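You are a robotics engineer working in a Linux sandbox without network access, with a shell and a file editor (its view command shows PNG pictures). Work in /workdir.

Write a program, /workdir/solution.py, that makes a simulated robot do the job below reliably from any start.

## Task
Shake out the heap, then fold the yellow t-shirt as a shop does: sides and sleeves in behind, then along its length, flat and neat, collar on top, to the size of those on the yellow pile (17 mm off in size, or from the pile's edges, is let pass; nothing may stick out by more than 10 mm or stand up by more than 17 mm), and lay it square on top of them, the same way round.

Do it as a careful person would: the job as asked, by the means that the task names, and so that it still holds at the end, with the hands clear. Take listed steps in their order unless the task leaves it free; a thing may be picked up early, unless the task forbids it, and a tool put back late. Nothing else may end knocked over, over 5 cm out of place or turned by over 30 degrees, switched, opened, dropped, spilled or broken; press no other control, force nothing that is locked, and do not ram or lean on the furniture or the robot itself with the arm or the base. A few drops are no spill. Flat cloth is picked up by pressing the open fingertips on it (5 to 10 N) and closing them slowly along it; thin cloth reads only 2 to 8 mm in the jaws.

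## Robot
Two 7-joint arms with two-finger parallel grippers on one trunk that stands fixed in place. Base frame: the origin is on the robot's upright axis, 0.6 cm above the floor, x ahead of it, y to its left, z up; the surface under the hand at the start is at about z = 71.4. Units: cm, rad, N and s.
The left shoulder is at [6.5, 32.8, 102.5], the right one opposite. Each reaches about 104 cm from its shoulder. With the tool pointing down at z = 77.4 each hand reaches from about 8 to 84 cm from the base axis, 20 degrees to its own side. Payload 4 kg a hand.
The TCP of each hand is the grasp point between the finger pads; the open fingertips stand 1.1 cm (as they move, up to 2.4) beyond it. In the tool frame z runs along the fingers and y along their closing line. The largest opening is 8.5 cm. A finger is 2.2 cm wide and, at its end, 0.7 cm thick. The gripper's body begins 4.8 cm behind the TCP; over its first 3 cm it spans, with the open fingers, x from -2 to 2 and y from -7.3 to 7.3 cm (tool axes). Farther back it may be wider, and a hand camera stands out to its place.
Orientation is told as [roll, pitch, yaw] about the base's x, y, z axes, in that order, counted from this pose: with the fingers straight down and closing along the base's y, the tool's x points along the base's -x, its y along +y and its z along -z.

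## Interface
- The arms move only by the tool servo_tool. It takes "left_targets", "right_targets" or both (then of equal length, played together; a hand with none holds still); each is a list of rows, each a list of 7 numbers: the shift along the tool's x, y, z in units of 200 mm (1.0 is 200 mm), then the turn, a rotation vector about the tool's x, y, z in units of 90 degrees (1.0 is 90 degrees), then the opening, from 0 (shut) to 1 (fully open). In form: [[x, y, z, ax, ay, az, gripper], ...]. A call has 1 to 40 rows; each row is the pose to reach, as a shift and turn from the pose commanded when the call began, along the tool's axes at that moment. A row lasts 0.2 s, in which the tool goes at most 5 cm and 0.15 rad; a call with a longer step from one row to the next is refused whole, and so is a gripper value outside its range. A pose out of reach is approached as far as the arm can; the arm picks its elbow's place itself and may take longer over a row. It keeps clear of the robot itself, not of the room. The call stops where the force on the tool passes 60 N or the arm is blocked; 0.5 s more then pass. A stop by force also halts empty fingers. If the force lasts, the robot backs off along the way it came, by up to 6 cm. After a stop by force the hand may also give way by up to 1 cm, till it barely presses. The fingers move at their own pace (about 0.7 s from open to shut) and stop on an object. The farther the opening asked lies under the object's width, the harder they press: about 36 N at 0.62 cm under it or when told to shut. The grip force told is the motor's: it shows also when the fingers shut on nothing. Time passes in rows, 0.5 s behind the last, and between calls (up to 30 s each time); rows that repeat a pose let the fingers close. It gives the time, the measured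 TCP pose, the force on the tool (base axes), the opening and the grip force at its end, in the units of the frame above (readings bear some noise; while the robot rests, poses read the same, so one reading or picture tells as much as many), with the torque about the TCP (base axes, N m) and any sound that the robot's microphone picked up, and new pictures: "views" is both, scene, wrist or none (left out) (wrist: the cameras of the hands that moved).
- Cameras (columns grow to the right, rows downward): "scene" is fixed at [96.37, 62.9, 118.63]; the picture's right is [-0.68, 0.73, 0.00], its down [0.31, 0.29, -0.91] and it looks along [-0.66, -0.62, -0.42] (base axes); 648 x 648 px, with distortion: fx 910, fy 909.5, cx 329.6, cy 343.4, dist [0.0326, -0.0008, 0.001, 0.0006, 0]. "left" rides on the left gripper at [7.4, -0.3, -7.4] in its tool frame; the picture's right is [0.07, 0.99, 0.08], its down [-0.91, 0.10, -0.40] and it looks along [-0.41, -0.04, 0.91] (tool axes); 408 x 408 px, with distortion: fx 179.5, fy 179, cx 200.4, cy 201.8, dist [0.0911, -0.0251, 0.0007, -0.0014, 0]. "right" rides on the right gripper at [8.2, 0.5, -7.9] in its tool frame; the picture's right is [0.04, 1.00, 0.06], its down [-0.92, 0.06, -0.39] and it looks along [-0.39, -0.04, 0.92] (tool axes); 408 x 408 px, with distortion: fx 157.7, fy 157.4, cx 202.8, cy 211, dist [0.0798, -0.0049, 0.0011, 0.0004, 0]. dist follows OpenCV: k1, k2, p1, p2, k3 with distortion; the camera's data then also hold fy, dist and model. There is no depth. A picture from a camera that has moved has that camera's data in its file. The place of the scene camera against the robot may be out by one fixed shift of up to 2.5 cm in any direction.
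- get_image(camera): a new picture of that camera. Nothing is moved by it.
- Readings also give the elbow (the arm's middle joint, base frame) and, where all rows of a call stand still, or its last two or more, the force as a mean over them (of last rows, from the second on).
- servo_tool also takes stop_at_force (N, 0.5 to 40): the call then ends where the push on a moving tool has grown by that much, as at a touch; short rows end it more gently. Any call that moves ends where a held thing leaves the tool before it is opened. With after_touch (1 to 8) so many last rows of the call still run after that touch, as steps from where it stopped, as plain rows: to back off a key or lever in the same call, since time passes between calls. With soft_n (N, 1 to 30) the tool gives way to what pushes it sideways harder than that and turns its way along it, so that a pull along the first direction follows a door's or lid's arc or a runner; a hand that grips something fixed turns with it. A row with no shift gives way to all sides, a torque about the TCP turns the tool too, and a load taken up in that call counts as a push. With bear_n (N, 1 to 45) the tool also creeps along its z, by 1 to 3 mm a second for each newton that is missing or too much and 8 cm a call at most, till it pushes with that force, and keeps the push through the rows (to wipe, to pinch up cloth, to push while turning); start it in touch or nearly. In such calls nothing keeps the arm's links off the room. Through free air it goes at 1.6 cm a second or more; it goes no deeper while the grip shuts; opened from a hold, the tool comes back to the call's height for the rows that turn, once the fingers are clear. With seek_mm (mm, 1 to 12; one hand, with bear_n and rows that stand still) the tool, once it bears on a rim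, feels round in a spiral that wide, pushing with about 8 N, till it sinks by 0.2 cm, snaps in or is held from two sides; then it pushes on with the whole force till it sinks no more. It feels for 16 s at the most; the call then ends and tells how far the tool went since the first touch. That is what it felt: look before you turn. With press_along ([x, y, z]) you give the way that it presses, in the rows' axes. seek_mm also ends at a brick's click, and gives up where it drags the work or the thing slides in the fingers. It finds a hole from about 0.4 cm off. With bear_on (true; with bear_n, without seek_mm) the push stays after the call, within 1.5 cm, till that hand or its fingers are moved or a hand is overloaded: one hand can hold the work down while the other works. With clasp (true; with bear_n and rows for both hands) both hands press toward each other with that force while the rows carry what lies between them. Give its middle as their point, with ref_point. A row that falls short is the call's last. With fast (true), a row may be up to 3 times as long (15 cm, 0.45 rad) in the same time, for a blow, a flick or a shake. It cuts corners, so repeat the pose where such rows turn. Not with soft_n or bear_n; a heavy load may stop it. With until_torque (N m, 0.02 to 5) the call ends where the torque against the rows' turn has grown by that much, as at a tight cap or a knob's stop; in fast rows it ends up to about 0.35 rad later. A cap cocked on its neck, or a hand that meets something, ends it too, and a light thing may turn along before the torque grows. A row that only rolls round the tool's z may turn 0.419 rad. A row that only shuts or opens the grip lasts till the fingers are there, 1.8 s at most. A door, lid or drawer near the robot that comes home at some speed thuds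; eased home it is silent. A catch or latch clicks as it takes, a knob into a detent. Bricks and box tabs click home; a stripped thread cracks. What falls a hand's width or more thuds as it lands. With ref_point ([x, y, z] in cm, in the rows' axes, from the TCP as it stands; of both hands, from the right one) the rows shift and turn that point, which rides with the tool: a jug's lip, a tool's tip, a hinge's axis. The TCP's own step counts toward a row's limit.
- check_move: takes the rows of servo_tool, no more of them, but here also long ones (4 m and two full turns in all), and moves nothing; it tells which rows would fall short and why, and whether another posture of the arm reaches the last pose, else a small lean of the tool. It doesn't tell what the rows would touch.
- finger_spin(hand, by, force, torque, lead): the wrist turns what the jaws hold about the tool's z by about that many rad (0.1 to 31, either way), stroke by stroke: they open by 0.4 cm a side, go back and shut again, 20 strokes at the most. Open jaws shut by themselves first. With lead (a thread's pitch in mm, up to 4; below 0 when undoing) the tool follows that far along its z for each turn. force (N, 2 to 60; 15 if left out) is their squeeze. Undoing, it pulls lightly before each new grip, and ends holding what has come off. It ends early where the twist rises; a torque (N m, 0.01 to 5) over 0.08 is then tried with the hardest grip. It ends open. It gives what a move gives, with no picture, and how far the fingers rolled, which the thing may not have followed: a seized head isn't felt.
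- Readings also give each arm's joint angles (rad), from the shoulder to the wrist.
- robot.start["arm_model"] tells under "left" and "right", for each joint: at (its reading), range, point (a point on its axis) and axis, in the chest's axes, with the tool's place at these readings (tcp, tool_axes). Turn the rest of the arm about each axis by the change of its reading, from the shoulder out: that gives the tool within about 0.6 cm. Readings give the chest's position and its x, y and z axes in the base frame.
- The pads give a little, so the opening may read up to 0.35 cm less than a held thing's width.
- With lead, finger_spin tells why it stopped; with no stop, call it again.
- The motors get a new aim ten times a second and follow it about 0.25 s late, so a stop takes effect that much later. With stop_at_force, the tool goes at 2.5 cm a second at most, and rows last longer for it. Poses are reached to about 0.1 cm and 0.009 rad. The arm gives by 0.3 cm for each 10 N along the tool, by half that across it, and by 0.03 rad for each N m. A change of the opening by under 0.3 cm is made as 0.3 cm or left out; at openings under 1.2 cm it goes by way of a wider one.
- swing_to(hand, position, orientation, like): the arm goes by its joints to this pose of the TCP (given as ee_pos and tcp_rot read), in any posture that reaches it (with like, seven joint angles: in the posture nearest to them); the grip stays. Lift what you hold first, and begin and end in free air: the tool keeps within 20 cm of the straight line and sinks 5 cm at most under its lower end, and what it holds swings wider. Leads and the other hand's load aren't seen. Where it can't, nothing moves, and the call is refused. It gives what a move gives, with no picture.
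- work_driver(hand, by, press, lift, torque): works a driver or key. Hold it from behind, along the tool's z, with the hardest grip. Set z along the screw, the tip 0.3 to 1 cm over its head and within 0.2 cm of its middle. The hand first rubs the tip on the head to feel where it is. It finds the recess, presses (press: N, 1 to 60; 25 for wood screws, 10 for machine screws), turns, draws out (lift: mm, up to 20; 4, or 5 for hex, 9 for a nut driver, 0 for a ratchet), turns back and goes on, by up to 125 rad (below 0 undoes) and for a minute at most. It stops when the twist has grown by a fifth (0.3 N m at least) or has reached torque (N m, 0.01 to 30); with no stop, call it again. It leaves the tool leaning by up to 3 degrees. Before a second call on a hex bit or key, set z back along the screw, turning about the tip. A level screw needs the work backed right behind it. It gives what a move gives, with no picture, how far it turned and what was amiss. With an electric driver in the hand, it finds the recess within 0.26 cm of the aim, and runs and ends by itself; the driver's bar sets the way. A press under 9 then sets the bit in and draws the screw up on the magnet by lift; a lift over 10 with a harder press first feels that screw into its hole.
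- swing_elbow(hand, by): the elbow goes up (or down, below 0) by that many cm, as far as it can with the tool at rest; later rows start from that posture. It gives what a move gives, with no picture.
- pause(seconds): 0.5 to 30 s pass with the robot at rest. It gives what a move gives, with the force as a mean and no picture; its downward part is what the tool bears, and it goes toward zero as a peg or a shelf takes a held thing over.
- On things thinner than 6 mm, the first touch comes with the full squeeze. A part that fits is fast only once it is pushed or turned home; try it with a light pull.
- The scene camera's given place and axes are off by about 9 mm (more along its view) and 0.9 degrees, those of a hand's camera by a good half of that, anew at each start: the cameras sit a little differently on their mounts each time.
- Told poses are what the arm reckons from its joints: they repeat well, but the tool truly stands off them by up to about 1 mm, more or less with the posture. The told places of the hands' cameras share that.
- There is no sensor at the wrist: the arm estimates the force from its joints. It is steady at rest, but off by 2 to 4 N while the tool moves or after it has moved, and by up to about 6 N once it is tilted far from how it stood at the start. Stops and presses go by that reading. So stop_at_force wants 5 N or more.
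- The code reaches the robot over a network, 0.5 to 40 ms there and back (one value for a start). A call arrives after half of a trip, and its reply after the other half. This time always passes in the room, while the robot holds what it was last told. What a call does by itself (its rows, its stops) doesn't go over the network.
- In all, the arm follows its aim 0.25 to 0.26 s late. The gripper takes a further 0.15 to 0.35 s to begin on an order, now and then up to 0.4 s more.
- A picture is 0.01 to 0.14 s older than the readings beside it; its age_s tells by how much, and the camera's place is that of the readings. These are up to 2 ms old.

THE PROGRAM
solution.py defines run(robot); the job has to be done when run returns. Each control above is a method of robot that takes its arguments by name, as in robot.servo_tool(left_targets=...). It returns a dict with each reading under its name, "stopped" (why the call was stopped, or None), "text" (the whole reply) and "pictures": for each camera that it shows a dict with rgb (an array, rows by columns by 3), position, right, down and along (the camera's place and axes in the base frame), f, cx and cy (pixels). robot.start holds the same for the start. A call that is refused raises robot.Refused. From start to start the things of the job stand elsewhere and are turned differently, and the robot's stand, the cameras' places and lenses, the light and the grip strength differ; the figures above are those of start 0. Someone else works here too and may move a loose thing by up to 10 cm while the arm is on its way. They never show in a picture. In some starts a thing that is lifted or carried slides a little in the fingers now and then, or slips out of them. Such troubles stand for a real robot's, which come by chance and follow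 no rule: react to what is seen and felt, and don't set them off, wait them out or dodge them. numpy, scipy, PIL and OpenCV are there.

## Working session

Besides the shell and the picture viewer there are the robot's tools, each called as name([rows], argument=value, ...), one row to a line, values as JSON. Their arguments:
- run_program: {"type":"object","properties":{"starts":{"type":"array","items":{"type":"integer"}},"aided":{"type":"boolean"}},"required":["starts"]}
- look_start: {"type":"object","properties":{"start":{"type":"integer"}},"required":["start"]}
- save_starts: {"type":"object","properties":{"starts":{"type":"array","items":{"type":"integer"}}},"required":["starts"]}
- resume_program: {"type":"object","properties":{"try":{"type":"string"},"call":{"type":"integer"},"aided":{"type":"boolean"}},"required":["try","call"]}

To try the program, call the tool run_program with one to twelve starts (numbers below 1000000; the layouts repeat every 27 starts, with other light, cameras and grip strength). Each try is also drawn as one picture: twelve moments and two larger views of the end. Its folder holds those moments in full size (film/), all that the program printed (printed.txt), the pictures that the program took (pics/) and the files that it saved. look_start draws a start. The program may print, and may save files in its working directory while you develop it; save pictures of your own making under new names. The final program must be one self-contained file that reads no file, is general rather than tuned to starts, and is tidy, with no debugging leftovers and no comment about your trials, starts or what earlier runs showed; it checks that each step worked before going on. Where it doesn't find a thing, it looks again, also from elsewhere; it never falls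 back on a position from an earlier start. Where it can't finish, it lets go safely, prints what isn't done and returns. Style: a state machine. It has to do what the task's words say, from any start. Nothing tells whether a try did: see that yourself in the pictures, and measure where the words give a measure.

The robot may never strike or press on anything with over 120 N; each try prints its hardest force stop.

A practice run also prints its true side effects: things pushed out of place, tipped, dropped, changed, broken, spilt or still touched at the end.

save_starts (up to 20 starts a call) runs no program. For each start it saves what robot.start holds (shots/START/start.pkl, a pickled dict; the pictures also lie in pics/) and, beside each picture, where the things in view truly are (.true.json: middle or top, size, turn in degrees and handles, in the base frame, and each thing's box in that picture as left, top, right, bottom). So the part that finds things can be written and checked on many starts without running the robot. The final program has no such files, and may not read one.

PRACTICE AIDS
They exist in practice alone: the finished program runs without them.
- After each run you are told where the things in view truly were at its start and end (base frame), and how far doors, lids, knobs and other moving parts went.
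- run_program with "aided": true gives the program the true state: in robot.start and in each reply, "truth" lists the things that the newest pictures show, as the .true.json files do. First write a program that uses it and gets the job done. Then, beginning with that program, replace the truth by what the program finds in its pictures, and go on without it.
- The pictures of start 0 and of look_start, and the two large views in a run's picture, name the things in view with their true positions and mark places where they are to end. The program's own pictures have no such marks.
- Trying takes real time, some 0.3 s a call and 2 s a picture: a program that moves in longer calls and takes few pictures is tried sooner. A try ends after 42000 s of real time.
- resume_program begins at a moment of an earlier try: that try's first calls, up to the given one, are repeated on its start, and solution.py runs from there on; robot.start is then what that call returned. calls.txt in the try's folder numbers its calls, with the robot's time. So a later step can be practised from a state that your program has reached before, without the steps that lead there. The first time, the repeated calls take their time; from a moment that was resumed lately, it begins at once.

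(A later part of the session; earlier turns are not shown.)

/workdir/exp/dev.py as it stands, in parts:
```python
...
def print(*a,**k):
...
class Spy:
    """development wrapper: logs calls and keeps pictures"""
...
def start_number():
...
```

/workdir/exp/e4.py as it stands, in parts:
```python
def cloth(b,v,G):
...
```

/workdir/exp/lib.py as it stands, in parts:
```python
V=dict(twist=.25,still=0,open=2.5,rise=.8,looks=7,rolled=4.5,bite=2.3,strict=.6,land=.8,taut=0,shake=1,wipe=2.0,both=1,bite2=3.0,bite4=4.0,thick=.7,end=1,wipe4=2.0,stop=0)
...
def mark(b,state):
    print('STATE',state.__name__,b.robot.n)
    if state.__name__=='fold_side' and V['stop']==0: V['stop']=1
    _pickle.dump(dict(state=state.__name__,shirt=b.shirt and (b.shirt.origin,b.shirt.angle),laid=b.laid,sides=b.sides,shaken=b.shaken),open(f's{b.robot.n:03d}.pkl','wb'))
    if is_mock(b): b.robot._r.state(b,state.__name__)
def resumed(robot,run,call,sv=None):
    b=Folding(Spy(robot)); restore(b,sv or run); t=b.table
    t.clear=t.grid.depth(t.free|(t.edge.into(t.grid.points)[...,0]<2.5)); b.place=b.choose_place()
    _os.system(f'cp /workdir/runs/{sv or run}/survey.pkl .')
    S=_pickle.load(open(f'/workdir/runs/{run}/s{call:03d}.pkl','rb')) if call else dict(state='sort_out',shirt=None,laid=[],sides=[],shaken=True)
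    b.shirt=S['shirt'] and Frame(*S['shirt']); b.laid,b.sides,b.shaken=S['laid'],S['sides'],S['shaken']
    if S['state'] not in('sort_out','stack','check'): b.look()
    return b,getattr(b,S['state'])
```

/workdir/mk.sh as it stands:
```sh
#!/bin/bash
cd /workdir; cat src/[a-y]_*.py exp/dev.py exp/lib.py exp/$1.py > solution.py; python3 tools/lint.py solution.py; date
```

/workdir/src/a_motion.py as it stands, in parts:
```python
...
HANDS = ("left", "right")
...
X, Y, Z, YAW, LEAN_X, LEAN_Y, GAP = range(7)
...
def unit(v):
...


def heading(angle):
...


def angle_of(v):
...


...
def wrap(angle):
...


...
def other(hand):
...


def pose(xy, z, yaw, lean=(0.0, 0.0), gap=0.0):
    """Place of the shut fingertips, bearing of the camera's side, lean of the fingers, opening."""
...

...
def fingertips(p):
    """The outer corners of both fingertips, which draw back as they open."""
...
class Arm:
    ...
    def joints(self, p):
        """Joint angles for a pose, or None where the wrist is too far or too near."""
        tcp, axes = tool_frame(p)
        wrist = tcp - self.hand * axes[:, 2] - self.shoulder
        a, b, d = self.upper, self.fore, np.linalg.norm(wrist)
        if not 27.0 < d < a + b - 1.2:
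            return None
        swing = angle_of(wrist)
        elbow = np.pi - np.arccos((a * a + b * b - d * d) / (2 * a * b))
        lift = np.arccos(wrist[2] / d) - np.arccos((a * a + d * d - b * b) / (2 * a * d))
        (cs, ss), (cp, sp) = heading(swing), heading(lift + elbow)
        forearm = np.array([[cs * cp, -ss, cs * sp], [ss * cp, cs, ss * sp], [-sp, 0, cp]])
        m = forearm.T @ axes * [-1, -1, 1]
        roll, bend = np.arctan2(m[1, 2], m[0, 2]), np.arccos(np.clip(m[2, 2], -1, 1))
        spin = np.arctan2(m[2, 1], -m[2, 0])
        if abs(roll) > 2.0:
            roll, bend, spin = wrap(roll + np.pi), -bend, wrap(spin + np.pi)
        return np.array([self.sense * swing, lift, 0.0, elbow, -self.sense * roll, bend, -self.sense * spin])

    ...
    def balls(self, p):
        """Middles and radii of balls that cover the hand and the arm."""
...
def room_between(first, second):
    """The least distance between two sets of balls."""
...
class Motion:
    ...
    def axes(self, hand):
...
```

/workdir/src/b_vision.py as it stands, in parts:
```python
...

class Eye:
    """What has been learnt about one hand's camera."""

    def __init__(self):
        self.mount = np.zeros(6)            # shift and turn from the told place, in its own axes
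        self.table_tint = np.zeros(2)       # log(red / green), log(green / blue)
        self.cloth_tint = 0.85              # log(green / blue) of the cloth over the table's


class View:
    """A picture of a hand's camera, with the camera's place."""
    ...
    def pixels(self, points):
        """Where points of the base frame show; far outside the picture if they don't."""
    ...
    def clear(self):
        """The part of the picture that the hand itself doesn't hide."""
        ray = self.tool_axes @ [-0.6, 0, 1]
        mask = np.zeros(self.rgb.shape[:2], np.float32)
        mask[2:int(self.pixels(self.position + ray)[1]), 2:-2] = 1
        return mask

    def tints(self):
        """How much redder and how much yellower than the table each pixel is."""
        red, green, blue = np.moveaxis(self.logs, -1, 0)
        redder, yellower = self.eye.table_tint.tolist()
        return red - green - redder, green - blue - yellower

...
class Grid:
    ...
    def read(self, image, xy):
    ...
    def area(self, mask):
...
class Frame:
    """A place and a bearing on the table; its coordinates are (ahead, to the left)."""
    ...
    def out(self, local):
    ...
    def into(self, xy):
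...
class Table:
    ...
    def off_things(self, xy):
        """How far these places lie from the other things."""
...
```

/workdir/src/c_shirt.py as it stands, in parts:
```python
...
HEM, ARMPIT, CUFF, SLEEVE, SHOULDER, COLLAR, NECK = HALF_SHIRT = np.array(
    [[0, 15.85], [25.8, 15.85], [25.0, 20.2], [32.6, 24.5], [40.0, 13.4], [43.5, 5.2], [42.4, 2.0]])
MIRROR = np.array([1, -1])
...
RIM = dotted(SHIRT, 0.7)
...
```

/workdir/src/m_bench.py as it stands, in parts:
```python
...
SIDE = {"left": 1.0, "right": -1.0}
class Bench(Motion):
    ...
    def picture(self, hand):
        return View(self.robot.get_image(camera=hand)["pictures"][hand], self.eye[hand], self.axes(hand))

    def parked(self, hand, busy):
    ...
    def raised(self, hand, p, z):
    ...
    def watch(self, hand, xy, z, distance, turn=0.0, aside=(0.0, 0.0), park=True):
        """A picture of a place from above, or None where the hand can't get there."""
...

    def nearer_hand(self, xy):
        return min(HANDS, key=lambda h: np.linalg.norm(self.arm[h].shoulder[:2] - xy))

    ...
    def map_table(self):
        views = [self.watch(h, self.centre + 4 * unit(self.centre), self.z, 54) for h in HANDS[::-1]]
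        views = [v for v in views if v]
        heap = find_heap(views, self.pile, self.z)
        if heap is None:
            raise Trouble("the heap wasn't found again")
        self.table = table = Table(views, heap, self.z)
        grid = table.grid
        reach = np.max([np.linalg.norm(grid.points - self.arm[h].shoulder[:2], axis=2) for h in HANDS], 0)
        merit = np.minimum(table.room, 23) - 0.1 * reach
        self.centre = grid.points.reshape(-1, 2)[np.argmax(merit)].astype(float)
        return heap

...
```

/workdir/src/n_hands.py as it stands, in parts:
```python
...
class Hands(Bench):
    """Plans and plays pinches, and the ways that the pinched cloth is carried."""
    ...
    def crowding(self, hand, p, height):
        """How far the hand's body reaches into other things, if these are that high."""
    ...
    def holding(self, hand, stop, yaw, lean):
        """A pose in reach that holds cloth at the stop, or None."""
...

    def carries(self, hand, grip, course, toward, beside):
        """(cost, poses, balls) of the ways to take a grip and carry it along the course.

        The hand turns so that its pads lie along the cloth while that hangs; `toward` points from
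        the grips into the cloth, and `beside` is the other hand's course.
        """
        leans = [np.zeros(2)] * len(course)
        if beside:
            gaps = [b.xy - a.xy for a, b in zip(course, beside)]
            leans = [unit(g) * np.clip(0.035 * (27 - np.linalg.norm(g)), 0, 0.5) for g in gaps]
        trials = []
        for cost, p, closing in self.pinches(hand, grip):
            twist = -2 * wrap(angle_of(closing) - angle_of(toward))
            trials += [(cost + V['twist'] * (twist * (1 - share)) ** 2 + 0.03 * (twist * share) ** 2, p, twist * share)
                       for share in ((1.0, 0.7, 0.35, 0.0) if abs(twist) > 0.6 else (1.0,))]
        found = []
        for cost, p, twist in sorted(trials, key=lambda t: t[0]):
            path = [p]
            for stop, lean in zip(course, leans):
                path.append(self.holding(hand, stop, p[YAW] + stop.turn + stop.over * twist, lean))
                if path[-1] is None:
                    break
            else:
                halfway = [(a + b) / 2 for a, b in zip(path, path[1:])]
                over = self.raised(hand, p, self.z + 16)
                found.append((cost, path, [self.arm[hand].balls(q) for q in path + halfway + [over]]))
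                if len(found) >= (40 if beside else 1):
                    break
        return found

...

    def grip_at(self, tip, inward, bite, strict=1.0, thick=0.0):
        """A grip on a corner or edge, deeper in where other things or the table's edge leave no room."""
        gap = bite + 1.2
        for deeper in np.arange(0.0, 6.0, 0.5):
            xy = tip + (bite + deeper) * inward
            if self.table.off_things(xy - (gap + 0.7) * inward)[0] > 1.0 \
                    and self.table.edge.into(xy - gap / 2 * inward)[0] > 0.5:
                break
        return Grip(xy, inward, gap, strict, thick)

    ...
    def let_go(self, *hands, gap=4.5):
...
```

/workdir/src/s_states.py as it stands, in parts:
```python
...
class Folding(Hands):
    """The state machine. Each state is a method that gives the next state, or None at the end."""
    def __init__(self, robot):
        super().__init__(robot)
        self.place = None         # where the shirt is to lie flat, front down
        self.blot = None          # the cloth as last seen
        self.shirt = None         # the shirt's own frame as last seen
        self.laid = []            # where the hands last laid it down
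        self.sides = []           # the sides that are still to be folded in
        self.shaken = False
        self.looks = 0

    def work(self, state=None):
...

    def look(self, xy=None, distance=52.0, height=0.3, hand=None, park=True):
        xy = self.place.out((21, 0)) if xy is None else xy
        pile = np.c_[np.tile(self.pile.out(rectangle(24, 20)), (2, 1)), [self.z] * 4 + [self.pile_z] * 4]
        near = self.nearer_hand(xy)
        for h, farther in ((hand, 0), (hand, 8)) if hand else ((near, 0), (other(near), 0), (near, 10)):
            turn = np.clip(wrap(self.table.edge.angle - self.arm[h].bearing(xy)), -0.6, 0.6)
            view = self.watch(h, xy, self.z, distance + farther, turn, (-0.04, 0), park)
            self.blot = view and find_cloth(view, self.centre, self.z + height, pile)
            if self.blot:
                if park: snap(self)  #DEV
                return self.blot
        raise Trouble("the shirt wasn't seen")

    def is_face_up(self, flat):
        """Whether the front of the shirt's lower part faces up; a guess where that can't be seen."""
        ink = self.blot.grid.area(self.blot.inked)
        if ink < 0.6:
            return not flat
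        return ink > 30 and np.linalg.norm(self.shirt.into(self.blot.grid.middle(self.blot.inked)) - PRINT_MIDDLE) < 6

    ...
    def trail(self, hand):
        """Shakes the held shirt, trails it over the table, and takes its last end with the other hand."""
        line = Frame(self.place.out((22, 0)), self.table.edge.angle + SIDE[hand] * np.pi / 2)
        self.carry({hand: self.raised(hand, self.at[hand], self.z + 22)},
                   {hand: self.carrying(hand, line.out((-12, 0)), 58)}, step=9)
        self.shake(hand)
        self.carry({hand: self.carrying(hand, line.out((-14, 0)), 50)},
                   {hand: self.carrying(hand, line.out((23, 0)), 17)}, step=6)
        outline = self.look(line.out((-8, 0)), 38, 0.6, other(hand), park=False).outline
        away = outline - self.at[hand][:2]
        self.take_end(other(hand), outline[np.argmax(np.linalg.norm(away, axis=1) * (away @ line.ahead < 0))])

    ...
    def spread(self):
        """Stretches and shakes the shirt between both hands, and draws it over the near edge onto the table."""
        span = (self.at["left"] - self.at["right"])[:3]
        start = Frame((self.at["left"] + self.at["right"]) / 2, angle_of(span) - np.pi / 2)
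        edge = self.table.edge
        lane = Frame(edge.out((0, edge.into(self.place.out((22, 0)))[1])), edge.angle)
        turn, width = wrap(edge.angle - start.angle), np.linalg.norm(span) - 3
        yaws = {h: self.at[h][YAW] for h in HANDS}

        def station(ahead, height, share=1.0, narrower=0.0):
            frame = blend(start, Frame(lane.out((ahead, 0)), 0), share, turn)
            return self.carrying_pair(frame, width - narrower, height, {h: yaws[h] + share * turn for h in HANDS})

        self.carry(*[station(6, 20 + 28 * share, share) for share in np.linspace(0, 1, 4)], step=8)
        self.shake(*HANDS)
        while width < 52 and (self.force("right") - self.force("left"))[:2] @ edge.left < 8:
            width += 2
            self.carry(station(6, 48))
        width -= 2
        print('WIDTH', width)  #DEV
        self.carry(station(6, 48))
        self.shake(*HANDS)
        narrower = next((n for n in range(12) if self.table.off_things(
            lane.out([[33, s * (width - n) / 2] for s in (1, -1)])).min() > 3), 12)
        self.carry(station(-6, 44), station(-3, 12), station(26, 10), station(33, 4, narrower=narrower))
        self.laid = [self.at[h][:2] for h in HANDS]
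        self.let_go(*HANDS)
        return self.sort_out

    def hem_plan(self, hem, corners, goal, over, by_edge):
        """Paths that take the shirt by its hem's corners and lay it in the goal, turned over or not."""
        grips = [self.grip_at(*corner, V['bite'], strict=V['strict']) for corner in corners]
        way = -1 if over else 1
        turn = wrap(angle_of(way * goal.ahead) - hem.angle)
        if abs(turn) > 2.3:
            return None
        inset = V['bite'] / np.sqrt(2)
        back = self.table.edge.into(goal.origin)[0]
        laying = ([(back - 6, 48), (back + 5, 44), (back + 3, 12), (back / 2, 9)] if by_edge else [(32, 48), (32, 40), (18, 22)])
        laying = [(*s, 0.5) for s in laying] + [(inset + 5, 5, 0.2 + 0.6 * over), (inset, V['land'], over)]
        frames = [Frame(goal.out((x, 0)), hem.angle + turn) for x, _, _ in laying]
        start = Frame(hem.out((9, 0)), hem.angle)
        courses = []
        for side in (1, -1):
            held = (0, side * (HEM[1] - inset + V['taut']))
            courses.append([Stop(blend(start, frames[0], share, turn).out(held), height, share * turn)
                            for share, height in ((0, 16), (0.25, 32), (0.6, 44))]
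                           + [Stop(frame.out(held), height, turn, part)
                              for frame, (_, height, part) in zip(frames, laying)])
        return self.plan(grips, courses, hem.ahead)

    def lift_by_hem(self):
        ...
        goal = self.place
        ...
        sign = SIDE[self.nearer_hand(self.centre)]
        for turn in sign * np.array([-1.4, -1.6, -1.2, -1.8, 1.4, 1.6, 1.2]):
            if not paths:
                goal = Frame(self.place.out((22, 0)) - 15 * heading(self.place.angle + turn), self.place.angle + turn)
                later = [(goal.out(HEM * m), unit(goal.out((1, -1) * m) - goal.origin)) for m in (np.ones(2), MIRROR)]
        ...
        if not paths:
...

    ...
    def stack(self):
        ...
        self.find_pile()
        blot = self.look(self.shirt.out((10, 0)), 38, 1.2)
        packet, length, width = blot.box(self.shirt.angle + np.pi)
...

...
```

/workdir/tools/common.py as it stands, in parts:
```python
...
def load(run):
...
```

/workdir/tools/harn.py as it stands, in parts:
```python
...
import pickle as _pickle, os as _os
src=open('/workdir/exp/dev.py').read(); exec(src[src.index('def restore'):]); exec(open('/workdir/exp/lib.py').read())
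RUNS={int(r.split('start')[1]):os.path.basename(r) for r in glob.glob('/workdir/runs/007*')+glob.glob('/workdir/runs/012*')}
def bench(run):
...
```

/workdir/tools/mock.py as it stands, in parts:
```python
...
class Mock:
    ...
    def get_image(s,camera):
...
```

```bash
cd /workdir && python3 - <<'EOF'
p='src/n_hands.py'; s=open(p).read()
a=s.index('    def carries('); b=s.index('    def grip_at(')
s=s[:a]+'''    def dodging(self, hand, stop, beside, spread):
        """The lean that takes a wrist away from the other arm, whose hand is at the stop beside."""
        shoulder = self.arm[other(hand)].shoulder[:2]
        line = beside.xy - shoulder
        off = shoulder + np.clip((stop.xy - shoulder) @ line / (line @ line), 0, 1) * line - stop.xy
        return unit(off) * np.clip(0.035 * (spread - np.linalg.norm(off)), 0, 0.7)

    def carries(self, hand, pinches, course, leans, toward, most):
        """(cost, poses, balls) of the best ways to carry a pinch along the course.

        The hand turns so that its pads lie along the cloth while that hangs; `toward` points from
        the held edge into the cloth.
        """
        trials = []
        for cost, p, closing in pinches:
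            twist = -2 * wrap(angle_of(closing) - angle_of(toward))
            trials += [(cost + V['twist'] * (twist * (1 - share)) ** 2 + 0.03 * (twist * share) ** 2, p, twist * share)
                       for share in ((1.0, 0.7, 0.35, 0.0) if abs(twist) > 0.6 else (1.0,))]
        found = []
        for cost, p, twist in sorted(trials, key=lambda t: t[0]):
            path = [p]
            for stop, lean in zip(course, leans):
                path.append(self.holding(hand, stop, p[YAW] + stop.turn + stop.over * twist, lean))
                if path[-1] is None:
                    break
            else:
                halfway = [(a + b) / 2 for a, b in zip(path, path[1:])]
                over = self.raised(hand, p, self.z + 16)
                found.append((cost, path, [self.arm[hand].balls(q) for q in path + halfway + [over]]))
                if len(found) == most:
                    break
        return found

    def plan(self, grips, courses, toward, hands=None):
        """The poses, from the pinch on, of the hands that best take these grips along their courses; or None."""
        orders = [hands] if hands else list(permutations(HANDS, len(grips)))
        pinches = {(h, k): self.pinches(h, grips[k]) for order in orders for k, h in enumerate(order)}
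        for spread in (26, 33, 42) if len(grips) > 1 else (0,):
            options = []
            for order in orders:
                ways = []
                for k, h in enumerate(order):
                    leans = [self.dodging(h, *stops, spread) for stops in zip(courses[k], courses[-1 - k])]
                    ways.append(self.carries(h, pinches[h, k], courses[k], leans, toward, 50 if spread else 1))
                far = sum(np.linalg.norm(g.xy - self.arm[h].shoulder[:2]) for g, h in zip(grips, order))
                options += [(sum(w[0] for w in choice) + 0.002 * far, order, choice) for choice in product(*ways)]
            for cost, order, choice in sorted(options, key=lambda o: o[0]):
                if not spread or all(room_between(*balls) > 1.5 for balls in zip(choice[0][2], choice[1][2])):
                    print('PLAN %.2f' % cost, spread, *[(h, w[1][0], w[1][-1]) for h, w in zip(order, choice)])  #DEV
                    self.grips = dict(zip(order, grips)); self.cost = cost, spread  #DEV
                    return {h: w[1] for h, w in zip(order, choice)}
        return None

'''+s[b:]
open(p,'w').write(s)

p='src/s_states.py'; s=open(p).read()
s=s.replace("[(32, 48), (32, 40), (18, 22)]","[(26, 48), (26, 36), (15, 18)]")
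s=s.replace("Frame(self.place.out((22, 0)) - 15 * heading","Frame(self.place.out((24, 0)) - 15 * heading")
s=s.replace('''    def is_face_up(self, flat):
        """Whether the front of the shirt's lower part faces up; a guess where that can't be seen."""
        ink = self.blot.grid.area(self.blot.inked)
        if ink < 0.6:
            return not flat
''','''    def is_face_up(self, flat):
        """Whether the front of the shirt's lower part faces up; as believed where that can't be seen."""
        ink = self.blot.grid.area(self.blot.inked)
        if ink < 0.6:
            return self.face_up and not flat
''')
s=s.replace("        self.shaken = False\n","        self.shaken = False\n        self.face_up = True\n")
s=s.replace('''        self.laid = [self.at[h][:2] for h in HANDS]
        self.let_go(*HANDS)''','''        self.laid, self.face_up = [self.at[h][:2] for h in HANDS], True
        self.let_go(*HANDS)''')
s=s.replace('''        self.laid = [self.at[h][:2] for h in HANDS]
        self.wipe''','''        self.laid, self.face_up = [self.at[h][:2] for h in HANDS], False
        self.wipe''')
s=s.replace('''    def look(self, xy=None, distance=52.0, height=0.3, hand=None, park=True):
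''','''    def look(self, xy=None, span=54.0, height=0.3, hand=None, park=True):
        """Finds the cloth in a picture that takes in so much of the table round a place."""
''')
s=s.replace('''            view = self.watch(h, xy, self.z, distance + farther, turn, (-0.04, 0), park)
''','''            outer = self.eye[h].outer_slope
            view = self.watch(h, xy, self.z, span / (outer + INNER_SLOPE) + farther, turn,
                              ((outer - INNER_SLOPE) / 2, 0), park)
''')
s=s.replace("self.look(line.out((-8, 0)), 38, 0.6","self.look(line.out((-8, 0)), 40, 0.6").replace("self.look(self.shirt.out((10, 0)), 38, 1.2)","self.look(self.shirt.out((10, 0)), 40, 1.2)")
open(p,'w').write(s)

p='src/b_vision.py'; s=open(p).read()
s=s.replace('''class Eye:''','''INNER_SLOPE = 0.6        # of a hand camera's last ray, against the tool's axis, that passes the fingers


class Eye:''')
s=s.replace('''over the table's
''','''over the table's
        self.outer_slope = 0.4              # of its last ray on the side away from the fingers
''')
s=s.replace("[-0.6, 0, 1]","[-INNER_SLOPE, 0, 1]")
s=s.replace('''    def tints(self):''','''    def outer_slope(self):
        slopes = np.arange(0.1, 0.8, 0.01)
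        rows = self.pixels(self.position + np.c_[slopes, 0 * slopes, 0 * slopes + 1] @ self.tool_axes.T)[:, 1]
        return slopes[np.argmin(np.abs(rows - 12))]

    def tints(self):''')
open(p,'w').write(s)
p='src/m_bench.py'; s=open(p).read()
s=s.replace('''        return View(self.robot.get_image(camera=hand)["pictures"][hand], self.eye[hand], self.axes(hand))
''','''        view = View(self.robot.get_image(camera=hand)["pictures"][hand], self.eye[hand], self.axes(hand))
        view.eye.outer_slope = view.outer_slope()
        return view
''')
open(p,'w').write(s)
p='exp/lib.py'; s=open(p).read()
s=s.replace("shaken=b.shaken)","shaken=b.shaken,face_up=b.face_up)").replace("S['sides'],S['shaken']","S['sides'],S['shaken']; b.face_up=S.get('face_up',True)")
open(p,'w').write(s)
EOF
cat > /tmp/x.py <<'EOF'
exec(open('/workdir/tools/harn.py').read())
say=print; print=lambda *a,**k:None
o=[]
for f in sorted(glob.glob('/workdir/shots/*/start.pkl')):
    d=pickle.load(open(f,'rb'))
    for h in HANDS: o.append(View(d['pictures'][h],Eye(),Rotation.from_euler('xyz',d[h+'_tcp_rot']).as_matrix()*[-1,1,-1]).outer_slope())
say(np.percentile(o,[0,10,50,90,100]))
for st in sorted(RUNS):
    b=bench(RUNS[st]); E=b.table.edge; out=[st,E.into(b.place.origin)[0].round(1),round(wrap(b.place.angle-np.pi-E.angle),1)]
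    f=lambda r:'%.1f/%d'%b.cost if r else '  --  '
    C=lambda F:[(F.out(HEM*m),unit(F.out((1,-1)*m)-F.origin)) for m in (np.ones(2),MIRROR)]
    T=Frame(b.place.out((39,0)),E.angle); out+=[f(b.hem_plan(T,C(T),b.place,True,True))]
    for turn in SIDE[b.nearer_hand(b.centre)]*np.array([-1.5,-1.25]):
        goal=Frame(b.place.out((24,0))-15*heading(b.place.angle+turn),b.place.angle+turn)
        out+=['|',turn,f(b.hem_plan(T,C(T),goal,False,False)),f(b.hem_plan(b.place,C(b.place),goal,True,False)),f(b.hem_plan(goal,C(goal),b.place,False,True))]
    say(*out,flush=True)
EOF
time python3 /tmp/x.py
```

```text
[0.23 0.25 0.37 0.46 0.5 ]
0 44.0 0.1 0.4/26 | -1.5 0.5/26 1.1/26 1.2/26 | -1.25 0.5/26 1.5/26 1.3/26
1 43.0 0.0 0.4/26 | -1.5 0.4/26 1.2/26 0.7/26 | -1.25 0.4/26 1.6/26 0.8/26
2 43.0 0.0 0.4/26 | -1.5 0.5/26 1.6/26 0.5/26 | -1.25   --     --   0.4/26
3 43.0 0.0 0.4/26 | -1.5 0.5/26 1.1/26 0.6/26 | -1.25 0.5/26 1.1/26 0.6/26
4 43.0 0.0 0.4/26 | -1.5 0.5/26 1.2/26 0.5/26 | -1.25 0.5/26 1.2/26 0.5/26
5 43.0 0.0 0.4/26 | 1.5   --     --   0.9/26 | 1.25   --     --   0.7/26
8 43.0 0.0 0.4/26 | -1.5 0.5/26 1.4/26 0.6/26 | -1.25 0.5/26 1.6/26 0.6/26
9 44.5 0.2 0.4/26 | -1.5 0.5/26 1.0/26 0.8/26 | -1.25 0.5/26 1.0/26 0.9/26
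11 43.0 0.0 0.4/26 | -1.5 0.4/26 0.8/26 0.6/26 | -1.25 0.4/26 0.9/26 0.7/26
12 43.0 0.0 0.4/26 | -1.5 0.5/26 2.1/26 0.5/26 | -1.25 0.5/26 2.2/26 0.5/26
14 43.0 0.0 0.4/26 | -1.5 0.5/26 1.3/26 0.5/26 | -1.25 0.5/26 1.3/26 0.6/26
15 43.0 0.0 0.4/26 | -1.5   --     --   0.4/26 | -1.25   --     --   0.5/26
16 43.5 0.0 0.4/26 | -1.5 0.5/26 0.9/26 0.9/26 | -1.25 0.5/26 0.9/26 0.9/26
18 43.0 0.0 0.4/26 | -1.5 0.5/26 1.3/26 0.4/26 | -1.25   --     --   0.4/26
20 42.5 0.0 0.4/26 | -1.5   --     --   0.5/26 | -1.25   --     --   0.5/26
21 43.0 0.0 0.4/26 | -1.5 0.5/26 2.0/26 0.5/26 | -1.25 0.5/26 2.1/26 0.5/26
23 43.5 0.0 0.4/26 | -1.5 0.5/26 1.2/26 1.1/26 | -1.25 0.5/26 1.2/26 1.1/26
26 43.5 0.0 0.4/26 | -1.5 0.4/26 1.0/26 0.8/26 | -1.25 0.4/26 1.2/26 0.8/26
real	1m32.020s
user	1m32.082s
sys	0m0.087s
```

```bash
cd /workdir && sed -i 's/np.array(\[-1.4, -1.6, -1.2, -1.8, 1.4, 1.6, 1.2\])/np.array([-1.5, -1.7, -1.9, 1.5, 1.3, 1.7, -1.3])/' src/s_states.py && ./mk.sh f1 && OMP_NUM_THREADS=1 timeout 570 python3 tools/mock.py $(seq 0 26) | cut -c1-260
```

```text
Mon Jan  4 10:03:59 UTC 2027
0 t=238 cpu=7 check 16 0.39 1.33 1.12 SIDEWAYS 1.5 True 1.33 1.61 1.07 0.99 0.44
    reach left t=208.4 [51.1   8.38 75.65 -2.62  0.02 -0.45  0.3 ] 45.6 [ 0.22  0.77  0.    1.83 -0.87  0.59 -3.14]
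1 t=239 cpu=7 check 16 0.39 0.79 1.21 SIDEWAYS -1.5 True 0.78 2.51 0.97 1.00 0.44
    reach left t=213.1 [44.44 21.02 82.31 -2.25  0.14 -0.45  2.5 ] 35.3 [-0.07  0.48  0.    2.18 -0.95  0.58 -3.13]
2 t=250 cpu=8 check 16 0.38 0.45 1.53 SIDEWAYS -1.5 True 0.45 0.30 0.09 0.52 1.22 0.43
    reach left t=219.6 [40.08 34.66 77.68 -2.06  0.09 -0.42  0.3 ] 35.2 [-0.45  0.59  0.    2.18 -0.76  0.62 -3.09]
3 t=254 cpu=8 check 16 0.39 0.80 1.04 SIDEWAYS -1.5 True 0.80 0.33 0.10 0.72 1.03 0.49
    reach left t=223.9 [48.   24.47 77.52 -2.26  0.07 -0.44  0.3 ] 40.5 [-0.14  0.66  0.    2.01 -0.81  0.63  3.1 ]
4 t=252 cpu=8 check 16 0.38 0.45 1.12 SIDEWAYS -1.5 True 0.46 0.30 0.15 0.82 1.06 0.54
    reach left t=222.0 [43.56 32.13 77.51 -2.16  0.05 -0.42  0.3 ] 38.6 [-0.34  0.63  0.    2.07 -0.7   0.66  3.1 ]
5 t=247 cpu=8 check 16 0.38 0.91 SIDEWAYS 1.5 False 0.93 2.95 SIDEWAYS 1.7 True 0.93 1.12 0.50 2.05 0.53
6 t=252 cpu=7 check 16 0.39 0.80 1.41 SIDEWAYS -1.5 True 0.80 0.30 0.09 0.99 1.29 0.44
    reach left t=225.6 [45.08 23.59 82.65 -2.18  0.17 -0.44  2.5 ] 35.3 [-0.14  0.47  0.    2.18 -0.93  0.59  3.14]
7 t=252 cpu=7 check 16 0.40 0.90 1.15 SIDEWAYS -1.5 True 0.86 0.37 0.11 0.82 1.01 0.44
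8 t=256 cpu=8 check 16 0.39 0.55 1.35 SIDEWAYS -1.5 True 0.55 0.31 0.17 1.03 1.34 0.42
    reach left t=226.9 [45.98 33.94 75.97 -2.17  0.08 -0.42  0.3 ] 40.4 [-0.37  0.69  0.    2.01 -0.73  0.66 -3.11]
9 t=241 cpu=7 check 16 0.38 0.82 0.77 SIDEWAYS -1.5 True 0.77 1.72 0.69 0.76 0.43
10 t=251 cpu=7 check 16 0.40 0.78 1.11 SIDEWAYS -1.5 True 0.78 0.38 0.10 0.67 1.05 0.46
11 t=241 cpu=7 check 16 0.38 0.67 0.81 SIDEWAYS -1.5 True 0.67 1.78 0.58 0.76 0.43
    reach left t=214.8 [42.51 19.42 83.6  -2.39  0.08 -0.46  2.5 ] 35.8 [-0.03  0.44  0.    2.16 -0.83  0.64  3.12]
12 t=249 cpu=7 check 16 0.40 0.46 1.60 SIDEWAYS -1.5 True 0.46 0.30 0.09 0.60 1.45 0.43
    reach left t=218.8 [43.6  34.68 76.94 -2.05  0.09 -0.41  0.3 ] 38.0 [-0.41  0.64  0.    2.09 -0.75  0.63  3.12]
    reach left t=222.3 [42.34 33.35 88.95 -2.02  0.32 -0.36  2.93] 33.0 [-0.43  0.23  0.    2.26 -0.79  0.67  3.08]
13 t=249 cpu=8 check 16 0.37 0.53 1.02 SIDEWAYS -1.5 True 0.53 0.28 0.10 0.68 0.94 0.53
    reach left t=219.3 [43.95 29.47 76.95 -2.25  0.01 -0.42  0.3 ] 39.3 [-0.26  0.66  0.    2.05 -0.69  0.67  3.12]
14 t=255 cpu=8 check 16 0.39 0.54 1.26 SIDEWAYS -1.5 True 0.54 0.30 0.17 0.94 1.18 0.42
    reach left t=225.4 [46.56 30.84 75.9  -2.18  0.06 -0.45  0.3 ] 40.8 [-0.31  0.71  0.    2.   -0.76  0.67 -3.14]
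15 t=248 cpu=10 check 16 0.38 0.45 SIDEWAYS -1.5 False 0.51 1.49 SIDEWAYS -1.7 True 0.51 0.30 0.09 0.46 1.29 0.48
16 t=239 cpu=7 check 16 0.39 0.95 0.89 SIDEWAYS -1.5 True 1.04 1.26 1.02 0.90 0.44
    reach left t=212.5 [45.39 13.62 83.88 -2.34  0.13 -0.49  2.5 ] 36.9 [ 0.11  0.47  0.    2.13 -0.98  0.57  3.09]
17 t=239 cpu=7 check 16 0.37 0.57 0.91 SIDEWAYS -1.5 True 0.56 2.06 0.60 0.72 0.42
    reach left t=209.7 [44.19 22.1  77.57 -2.29  0.03 -0.43  0.3 ] 37.8 [-0.08  0.63  0.    2.1  -0.85  0.6   3.12]
18 t=248 cpu=8 check 16 0.38 0.45 1.33 SIDEWAYS -1.5 True 0.45 0.30 0.14 0.49 1.32 0.49
    reach left t=233.4 [38.49 34.16 75.31 -2.03  0.09 -0.24  0.3 ] 31.2 [-0.3   0.57  0.    2.31 -0.83  0.35  3.13]
19 t=252 cpu=7 check 16 0.39 1.01 1.09 SIDEWAYS -1.5 True 1.01 0.41 0.18 0.60 1.09 0.44
    reach left t=222.6 [52.02 22.97 77.03 -2.64 -0.06 -0.43  0.3 ] 48.4 [-0.08  0.78  0.    1.73 -0.59  0.83 -3.12]
20 t=257 cpu=10 check 16 0.39 0.45 SIDEWAYS -1.5 False 0.53 1.66 SIDEWAYS -1.7 True 0.53 0.31 0.09 1.32 1.45 0.42
21 t=265 cpu=9 check 16 0.39 0.46 1.62 SIDEWAYS -1.5 True 0.46 0.30 0.11 0.33 0.16 1.37 0.42
    reach left t=235.0 [42.58 35.84 76.37 -2.07  0.08 -0.41  0.3 ] 37.8 [-0.44  0.65  0.    2.1  -0.73  0.63 -3.13]
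22 t=226 cpu=33 sort_out 23 0.37 0.45 SIDEWAYS -1.5 False 0.53 SIDEWAYS -1.7 False 0.98 SIDEWAYS -1.9 False 1.89 SIDEWAYS 1.5 False 1.49 SIDEWAYS 1.3 False 1.82 SIDEWAYS 1.7 False 0.51 SIDEWAYS -1.3 False 1.10 0.37 0.45 SIDEWAYS -1.5 False 0.53 SIDEWAYS -1.7 F
23 t=240 cpu=7 check 16 0.39 1.23 1.05 SIDEWAYS -1.5 True 1.23 1.95 0.54 0.99 0.44
    reach left t=210.0 [52.1  12.94 76.75 -2.68 -0.06 -0.44  0.3 ] 48.4 [ 0.12  0.78  0.    1.73 -0.68  0.75  3.09]
    reach left t=213.5 [49.47 16.39 89.16 -2.58  0.13 -0.48  2.5 ] 42.3 [ 0.03  0.42  0.    1.94 -0.73  0.76  3.08]
24 t=243 cpu=7 check 16 0.39 1.06 0.99 SIDEWAYS -1.5 True 1.06 2.09 0.59 0.99 0.50
    reach left t=213.1 [52.09 16.22 77.6  -2.66 -0.05 -0.45  0.3 ] 48.1 [ 0.05  0.76  0.    1.74 -0.66  0.79  3.11]
    reach left t=216.6 [49.39 19.74 90.04 -2.55  0.14 -0.48  2.5 ] 42.5 [-0.05  0.4   0.    1.94 -0.7   0.81  3.09]
25 t=239 cpu=8 check 16 0.40 1.76 SIDEWAYS 1.5 False 1.52 1.84 SIDEWAYS 1.7 True 1.52 2.02 0.50 1.28 0.43
26 t=245 cpu=7 check 16 0.39 0.68 1.01 SIDEWAYS -1.5 True 0.68 2.41 0.74 0.98 0.48
    reach left t=215.2 [47.86 21.55 76.29 -2.23  0.06 -0.47  0.3 ] 40.2 [-0.09  0.7   0.    2.02 -0.91  0.61  3.12]
```

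```bash
cd /workdir && grep -v '^   #' /tmp/mock/22/log.txt | grep -v truth | head -18 | cut -c1-330; python3 - <<'EOF'
exec(open('/workdir/tools/harn.py').read())
import json; print(json.load(open('tools/layouts.json'))['22'])
b=bench(RUNS[0])
for h in HANDS:
    a=b.arm[h]; xy=a.shoulder[:2]+[50,0]; print(h,a.sense,a.joints(pose(xy,75,1.0)),a.upper,a.fore,a.hand,a.shoulder)
EOF
```

```text
STATE survey 0
centre [59.61 10.48] [21.99 -8.  ] z 71.39850063468444 pile [ 57.9  -18.78] 6.151888957238281 75.03608656017633 place [43.5 -2. ] 0.0
STATE sort_out 48
SEEN area 258 hem 0.00 ink 0.0
STATE shake_out 51
STATE spread 77
WIDTH 40.47619018843315
STATE sort_out 87
SEEN area 1087 hem 1.00 ink 0.0
   flat 0.67 up True rolled 10.8 off [51.79  0.01] -179.9862851692449
STATE lift_by_hem 90
PLAN 0.37 26 ('left', array([40.69, 31.79, 71.3 ,  0.79,  0.  ,  0.  ,  3.5 ]), array([79.51, 30.69, 72.31,  2.36,  0.05, -0.  ,  0.  ])) ('right', array([40.42,  1.53, 71.3 ,  2.09,  0.  ,  0.  ,  3.5 ]), array([79.49,  2.24, 72.73,  1.05,  0.27,  0.13,  0.  ]))
STATE sort_out 99
SEEN area 1481 hem 1.00 ink 68.2
   flat 1.00 up True rolled -0.3 off [0.12 0.  ] -0.04636689423150184
STATE lift_by_hem 102
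PLAN 0.45 26 ('right', array([43.11,  0.57, 71.3 , -0.45,  0.  ,  0.  ,  3.5 ]), array([79.49,  2.24, 72.73,  1.05,  0.27,  0.13,  0.  ])) ('left', array([73.23,  2.69, 71.41,  0.59,  0.08,  0.06,  3.5 ]), array([79.51, 30.69, 72.31,  2.09,  0.05, -0.  ,  0.  ]))
SIDEWAYS -1.5 False
{'z': 71.4, 'heap': [54.9, 18.4], 'tray': [54.3, 59.1], 'pile': [57.9, -18.8, 0.10471975511965978], 'edge': [37.3, 16.1, 0.0]}
left -1.0 [-0.    0.78  0.    1.66  0.    0.7  -1.  ] 42.08570778779893 31.44640042993792 30.95002907914629 [  6.01  32.99 102.49]
right 1.0 [ 0.    0.78  0.    1.66 -0.    0.7   1.  ] 42.07519578088734 31.44382451293099 30.950027463638868 [  6.01 -33.01 102.49]
```

```bash
cd /workdir && python3 - <<'EOF'
p='src/a_motion.py'; s=open(p).read()
s=s.replace('''            roll, bend, spin = wrap(roll + np.pi), -bend, wrap(spin + np.pi)
''','''            roll, bend, spin = wrap(roll + np.pi), -bend, spin + np.pi
        spin = swing - p[YAW] + wrap(spin - swing + p[YAW])
''')
open(p,'w').write(s)
EOF
for s in 6 7 10 13 17 19 22 24 25; do mkdir -p runs/mock_start$s; cp /tmp/mock/$s/survey.pkl runs/mock_start$s/; done
sed -i "s#+glob.glob('/workdir/runs/012\*')#+glob.glob('/workdir/runs/012*')+glob.glob('/workdir/runs/mock*')#" tools/harn.py
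cat > /tmp/x.py <<'EOF'
exec(open('/workdir/tools/harn.py').read())
say=print; print=lambda *a,**k:None
oc=Hands.carries
def car(s,h,P,*a):
    r=oc(s,h,P,*a); s.last.append((h,r,len(P))); return r
Hands.carries=car
def rep(b):
    for (h,A,n),(_,B,m) in zip(b.last[::2],b.last[1::2]):
        say('   ',h,n,len(A),m,len(B))
        if A and B:
            c=max(([room_between(*x) for x in zip(a[2],bb[2])] for a in A for bb in B),key=min); say('      ',h,np.round(c))
for st in (22,):
    b=bench(RUNS[st]); E=b.table.edge
    for turn in (-1.5,-1.9):
        goal=Frame(b.place.out((24,0))-15*heading(b.place.angle+turn),b.place.angle+turn)
        C=lambda F:[(F.out(HEM*m),unit(F.out((1,-1)*m)-F.origin)) for m in (np.ones(2),MIRROR)]
        b.last=[]; r=b.hem_plan(b.place,C(b.place),goal,True,False); say(turn,'first',bool(r)); rep(b)
EOF
python3 /tmp/x.py
```

```text
-1.5 first False
    left 11 18 1 4
       left [-2. -5. -9. -8. -1.  1. 10. 15. 17. -4. -6. -7. -5.  0.  6. 13. 16. -3.]
    right 13 19 0 0
    left 11 18 1 4
       left [ 2. -6. -8. -9.  4.  6. 12. 16. 18. -2. -6. -9. -2.  5. 10. 15. 17. -3.]
    right 13 19 0 0
    left 11 18 1 4
       left [-2. -6. -9. -9.  1.  3. 11. 19. 21. -4. -7. -8. -6.  2.  7. 15. 21. -3.]
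    right 13 19 0 0
-1.9 first False
    left 11 19 1 3
       left [-0. -5. -7. -7. -8. -8. -8. 13. 12. -4. -6. -9. -8. -7. -9.  1. 13. -3.]
    right 13 22 0 0
    left 11 19 1 3
       left [ 2. -7. -9. -9. -8. -8. -7. 11. 13. -2. -6. -8. -9. -8. -9.  0. 13. -3.]
    right 13 22 0 0
    left 11 19 1 3
       left [ 2. -6. -8. -8. -7. -9. -7. 13. 14. -2. -8. -9. -9. -8. -9.  1. 14. -3.]
    right 13 22 0 0
```

```bash
cd /workdir && cat > /tmp/x.py <<'EOF'
exec(open('/workdir/tools/harn.py').read())
b=bench(RUNS[22]); F=b.place; E=b.table.edge
for m in (np.ones(2),MIRROR):
    g=b.grip_at(F.out(HEM*m),unit(F.out((1,-1)*m)-F.origin),2.3); print(g,b.table.off_things(g.xy),b.table.off_things(F.out(HEM*m)))
    P=b.pinches('left',g,floor=.001); print(len(P),[(round(b.table.off_things(fingertips(p)[:,:2]).min(),1),round(b.crowding('left',p,4),1)) for _,p,_ in P[:5]])
print(b.table.off_things(F.out(RIM)).min())
EOF
python3 /tmp/x.py
```

```text
Grip(xy=array([79.49,  2.24]), inward=array([-0.71,  0.71]), gap=3.5, strict=1.0, thick=0.0) [12.62] [12.64]
11 [(np.float32(11.6), 0.0), (np.float32(11.4), 0.0), (np.float32(11.6), 0.0), (np.float32(11.4), 0.0), (np.float32(11.4), 0.0)]
Grip(xy=array([75.62, 26.8 ]), inward=array([-0.71, -0.71]), gap=3.5, strict=1.0, thick=0.0) [1.2] [-2.41]
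36 [(np.float32(-1.6), 0.0), (np.float32(-1.6), 0.0), (np.float32(-0.8), 0.0), (np.float32(-2.4), 0.0), (np.float32(-1.6), 0.0)]
-3.9549017
```

```bash
cd /workdir && python3 - <<'EOF'
p='src/m_bench.py'; s=open(p).read()
s=s.replace('''    def nearer_hand(self''','''    def overlook(self, hand, xy, span, turn=0.0, park=True):
        """A picture that takes in so much of the table round a place, or None."""
        outer = self.eye[hand].outer_slope
        return self.watch(hand, xy, self.z, span / (outer + INNER_SLOPE), turn, ((outer - INNER_SLOPE) / 2, 0), park)

    def nearer_hand(self''')
s=s.replace("self.watch(h, self.centre + 4 * unit(self.centre), self.z, 54)","self.overlook(h, self.centre + 5 * unit(self.centre), 58)")
open(p,'w').write(s)
p='src/s_states.py'; s=open(p).read()
s=s.replace('''            outer = self.eye[h].outer_slope
            view = self.watch(h, xy, self.z, span / (outer + INNER_SLOPE) + farther, turn,
                              ((outer - INNER_SLOPE) / 2, 0), park)
''','''            view = self.overlook(h, xy, span + wider, turn, park)
''').replace("for h, farther in ((hand","for h, wider in ((hand")
open(p,'w').write(s)
EOF
cat > exp/f1.py <<'EOF'
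def main(robot):
    V.update({0:dict(both=0),1:dict(both=0,still=1),2:dict(),3:dict(still=1,end=-1),4:dict(twist=0,end=-1),8:dict(),9:dict(both=0,twist=0),12:dict(bite=1.7,end=-1),14:dict(wipe=0.1,wipe4=.1,open=3.5),20:dict(shake=0,bite=1.7),21:dict(shake=0,end=-1),26:dict()}.get(start_number()%27,{}))
    print(V); Folding(Spy(robot)).work()
EOF
./mk.sh f1 && OMP_NUM_THREADS=1 timeout 570 python3 tools/mock.py 0 1 2 3 4 8 9 12 14 20 21 26 22 5 | cut -c1-260
```

```text
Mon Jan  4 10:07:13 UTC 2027
0 t=261 cpu=7 check 16 {'twist': 0.25, 'still': 0, 'open': 2.5, 'rise': 0.8, 'looks': 7, 'rolled': 4.5, 'bite': 2.3, 'strict': 0.6, 'land': 0.8, 'taut': 0, 'shake': 1, 'wipe': 2.0, 'both': 0, 'bite2': 3.0, 'bite4': 4.0, 'thick': 0.7, 'end': 1, 'wipe4': 2.0, 's
    reach left t=229.8 [52.03  9.08 77.53 -2.54  0.13 -0.51  0.3 ] 42.7 [ 0.18  0.72  0.    1.93 -1.13  0.53  3.37]
    reach left t=233.7 [48.56 12.83 88.48 -2.52  0.49 -0.68  2.5 ] 29.2 [ 0.01  0.44  0.    2.38 -1.9   0.68  4.3 ]
1 t=262 cpu=7 check 16 {'twist': 0.25, 'still': 1, 'open': 2.5, 'rise': 0.8, 'looks': 7, 'rolled': 4.5, 'bite': 2.3, 'strict': 0.6, 'land': 0.8, 'taut': 0, 'shake': 1, 'wipe': 2.0, 'both': 0, 'bite2': 3.0, 'bite4': 4.0, 'thick': 0.7, 'end': 1, 'wipe4': 2.0, 's
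    reach left t=231.6 [48.1  20.86 77.9  -2.09  0.16 -0.46  0.3 ] 37.4 [-0.07  0.63  0.    2.11 -1.1   0.53  3.16]
    reach left t=234.2 [43.99 21.83 77.76 -2.25  0.33 -0.51  2.5 ] 28.1 [-0.17  0.63  0.    2.41 -1.84  0.58  4.23]
2 t=249 cpu=8 check 16 {'twist': 0.25, 'still': 0, 'open': 2.5, 'rise': 0.8, 'looks': 7, 'rolled': 4.5, 'bite': 2.3, 'strict': 0.6, 'land': 0.8, 'taut': 0, 'shake': 1, 'wipe': 2.0, 'both': 1, 'bite2': 3.0, 'bite4': 4.0, 'thick': 0.7, 'end': 1, 'wipe4': 2.0, 's
3 t=255 cpu=8 check 16 {'twist': 0.25, 'still': 1, 'open': 2.5, 'rise': 0.8, 'looks': 7, 'rolled': 4.5, 'bite': 2.3, 'strict': 0.6, 'land': 0.8, 'taut': 0, 'shake': 1, 'wipe': 2.0, 'both': 1, 'bite2': 3.0, 'bite4': 4.0, 'thick': 0.7, 'end': -1, 'wipe4': 2.0, '
    reach left t=225.3 [49.14 24.15 79.47 -2.18  0.16 -0.46  0.3 ] 38.9 [-0.15  0.61  0.    2.06 -0.96  0.59  3.17]
    reach left t=227.5 [45.15 25.49 75.34 -2.33  0.4  -0.51  2.5 ] 28.0 [-0.3   0.74  0.    2.41 -1.96  0.65  4.6 ]
    clash t=239.5 -0.5
4 t=244 cpu=8 check 16 {'twist': 0, 'still': 0, 'open': 2.5, 'rise': 0.8, 'looks': 7, 'rolled': 4.5, 'bite': 2.3, 'strict': 0.6, 'land': 0.8, 'taut': 0, 'shake': 1, 'wipe': 2.0, 'both': 1, 'bite2': 3.0, 'bite4': 4.0, 'thick': 0.7, 'end': -1, 'wipe4': 2.0, 'sto
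8 t=255 cpu=8 check 16 {'twist': 0.25, 'still': 0, 'open': 2.5, 'rise': 0.8, 'looks': 7, 'rolled': 4.5, 'bite': 2.3, 'strict': 0.6, 'land': 0.8, 'taut': 0, 'shake': 1, 'wipe': 2.0, 'both': 1, 'bite2': 3.0, 'bite4': 4.0, 'thick': 0.7, 'end': 1, 'wipe4': 2.0, 's
9 t=253 cpu=7 check 16 {'twist': 0, 'still': 0, 'open': 2.5, 'rise': 0.8, 'looks': 7, 'rolled': 4.5, 'bite': 2.3, 'strict': 0.6, 'land': 0.8, 'taut': 0, 'shake': 1, 'wipe': 2.0, 'both': 0, 'bite2': 3.0, 'bite4': 4.0, 'thick': 0.7, 'end': 1, 'wipe4': 2.0, 'stop
12 t=250 cpu=8 check 16 {'twist': 0.25, 'still': 0, 'open': 2.5, 'rise': 0.8, 'looks': 7, 'rolled': 4.5, 'bite': 1.7, 'strict': 0.6, 'land': 0.8, 'taut': 0, 'shake': 1, 'wipe': 2.0, 'both': 1, 'bite2': 3.0, 'bite4': 4.0, 'thick': 0.7, 'end': -1, 'wipe4': 2.0, 
14 t=251 cpu=8 check 16 {'twist': 0.25, 'still': 0, 'open': 3.5, 'rise': 0.8, 'looks': 7, 'rolled': 4.5, 'bite': 2.3, 'strict': 0.6, 'land': 0.8, 'taut': 0, 'shake': 1, 'wipe': 0.1, 'both': 1, 'bite2': 3.0, 'bite4': 4.0, 'thick': 0.7, 'end': 1, 'wipe4': 0.1, '
    reach left t=221.6 [48.19 30.96 78.19 -2.09  0.17 -0.45  0.3 ] 39.1 [-0.33  0.64  0.    2.05 -0.9   0.63  3.22]
    reach left t=224.0 [45.38 30.78 75.76 -2.27  0.47 -0.47  3.5 ] 27.8 [-0.46  0.74  0.    2.42 -1.92  0.67  4.66]
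    reach left t=225.5 [45.36 33.44 89.56 -1.86  0.4  -0.4   3.5 ] 33.5 [-0.45  0.27  0.    2.24 -0.94  0.67  3.08]
20 t=252 cpu=10 check 16 {'twist': 0.25, 'still': 0, 'open': 2.5, 'rise': 0.8, 'looks': 7, 'rolled': 4.5, 'bite': 1.7, 'strict': 0.6, 'land': 0.8, 'taut': 0, 'shake': 0, 'wipe': 2.0, 'both': 1, 'bite2': 3.0, 'bite4': 4.0, 'thick': 0.7, 'end': 1, 'wipe4': 2.0, 
21 t=261 cpu=9 check 16 {'twist': 0.25, 'still': 0, 'open': 2.5, 'rise': 0.8, 'looks': 7, 'rolled': 4.5, 'bite': 2.3, 'strict': 0.6, 'land': 0.8, 'taut': 0, 'shake': 0, 'wipe': 2.0, 'both': 1, 'bite2': 3.0, 'bite4': 4.0, 'thick': 0.7, 'end': -1, 'wipe4': 2.0, 
26 t=244 cpu=7 check 16 {'twist': 0.25, 'still': 0, 'open': 2.5, 'rise': 0.8, 'looks': 7, 'rolled': 4.5, 'bite': 2.3, 'strict': 0.6, 'land': 0.8, 'taut': 0, 'shake': 1, 'wipe': 2.0, 'both': 1, 'bite2': 3.0, 'bite4': 4.0, 'thick': 0.7, 'end': 1, 'wipe4': 2.0, '
    reach left t=213.4 [49.22 17.81 78.16 -2.16  0.13 -0.49  0.3 ] 39.5 [-0.02  0.66  0.    2.04 -1.06  0.58  3.12]
    reach left t=216.0 [45.3  19.08 76.24 -2.32  0.37 -0.58  2.5 ] 28.3 [-0.14  0.75  0.    2.4  -2.    0.69  4.46]
22 t=242 cpu=7 check 16 {'twist': 0.25, 'still': 0, 'open': 2.5, 'rise': 0.8, 'looks': 7, 'rolled': 4.5, 'bite': 2.3, 'strict': 0.6, 'land': 0.8, 'taut': 0, 'shake': 1, 'wipe': 2.0, 'both': 1, 'bite2': 3.0, 'bite4': 4.0, 'thick': 0.7, 'end': 1, 'wipe4': 2.0, '
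    reach left t=211.8 [47.46 22.57 79.36 -2.32  0.03 -0.49  0.3 ] 41.2 [-0.13  0.64  0.    1.98 -0.8   0.71  3.11]
    reach left t=214.2 [43.51 23.26 74.08 -2.61  0.39 -0.58  2.5 ] 27.1 [-0.31  0.83  0.    2.44 -1.99  0.75  4.96]
5 t=226 cpu=67 sort_out 27 {'twist': 0.25, 'still': 0, 'open': 2.5, 'rise': 0.8, 'looks': 7, 'rolled': 4.5, 'bite': 2.3, 'strict': 0.6, 'land': 0.8, 'taut': 0, 'shake': 1, 'wipe': 2.0, 'both': 1, 'bite2': 3.0, 'bite4': 4.0, 'thick': 0.7, 'end': 1, 'wipe4': 2.0
```

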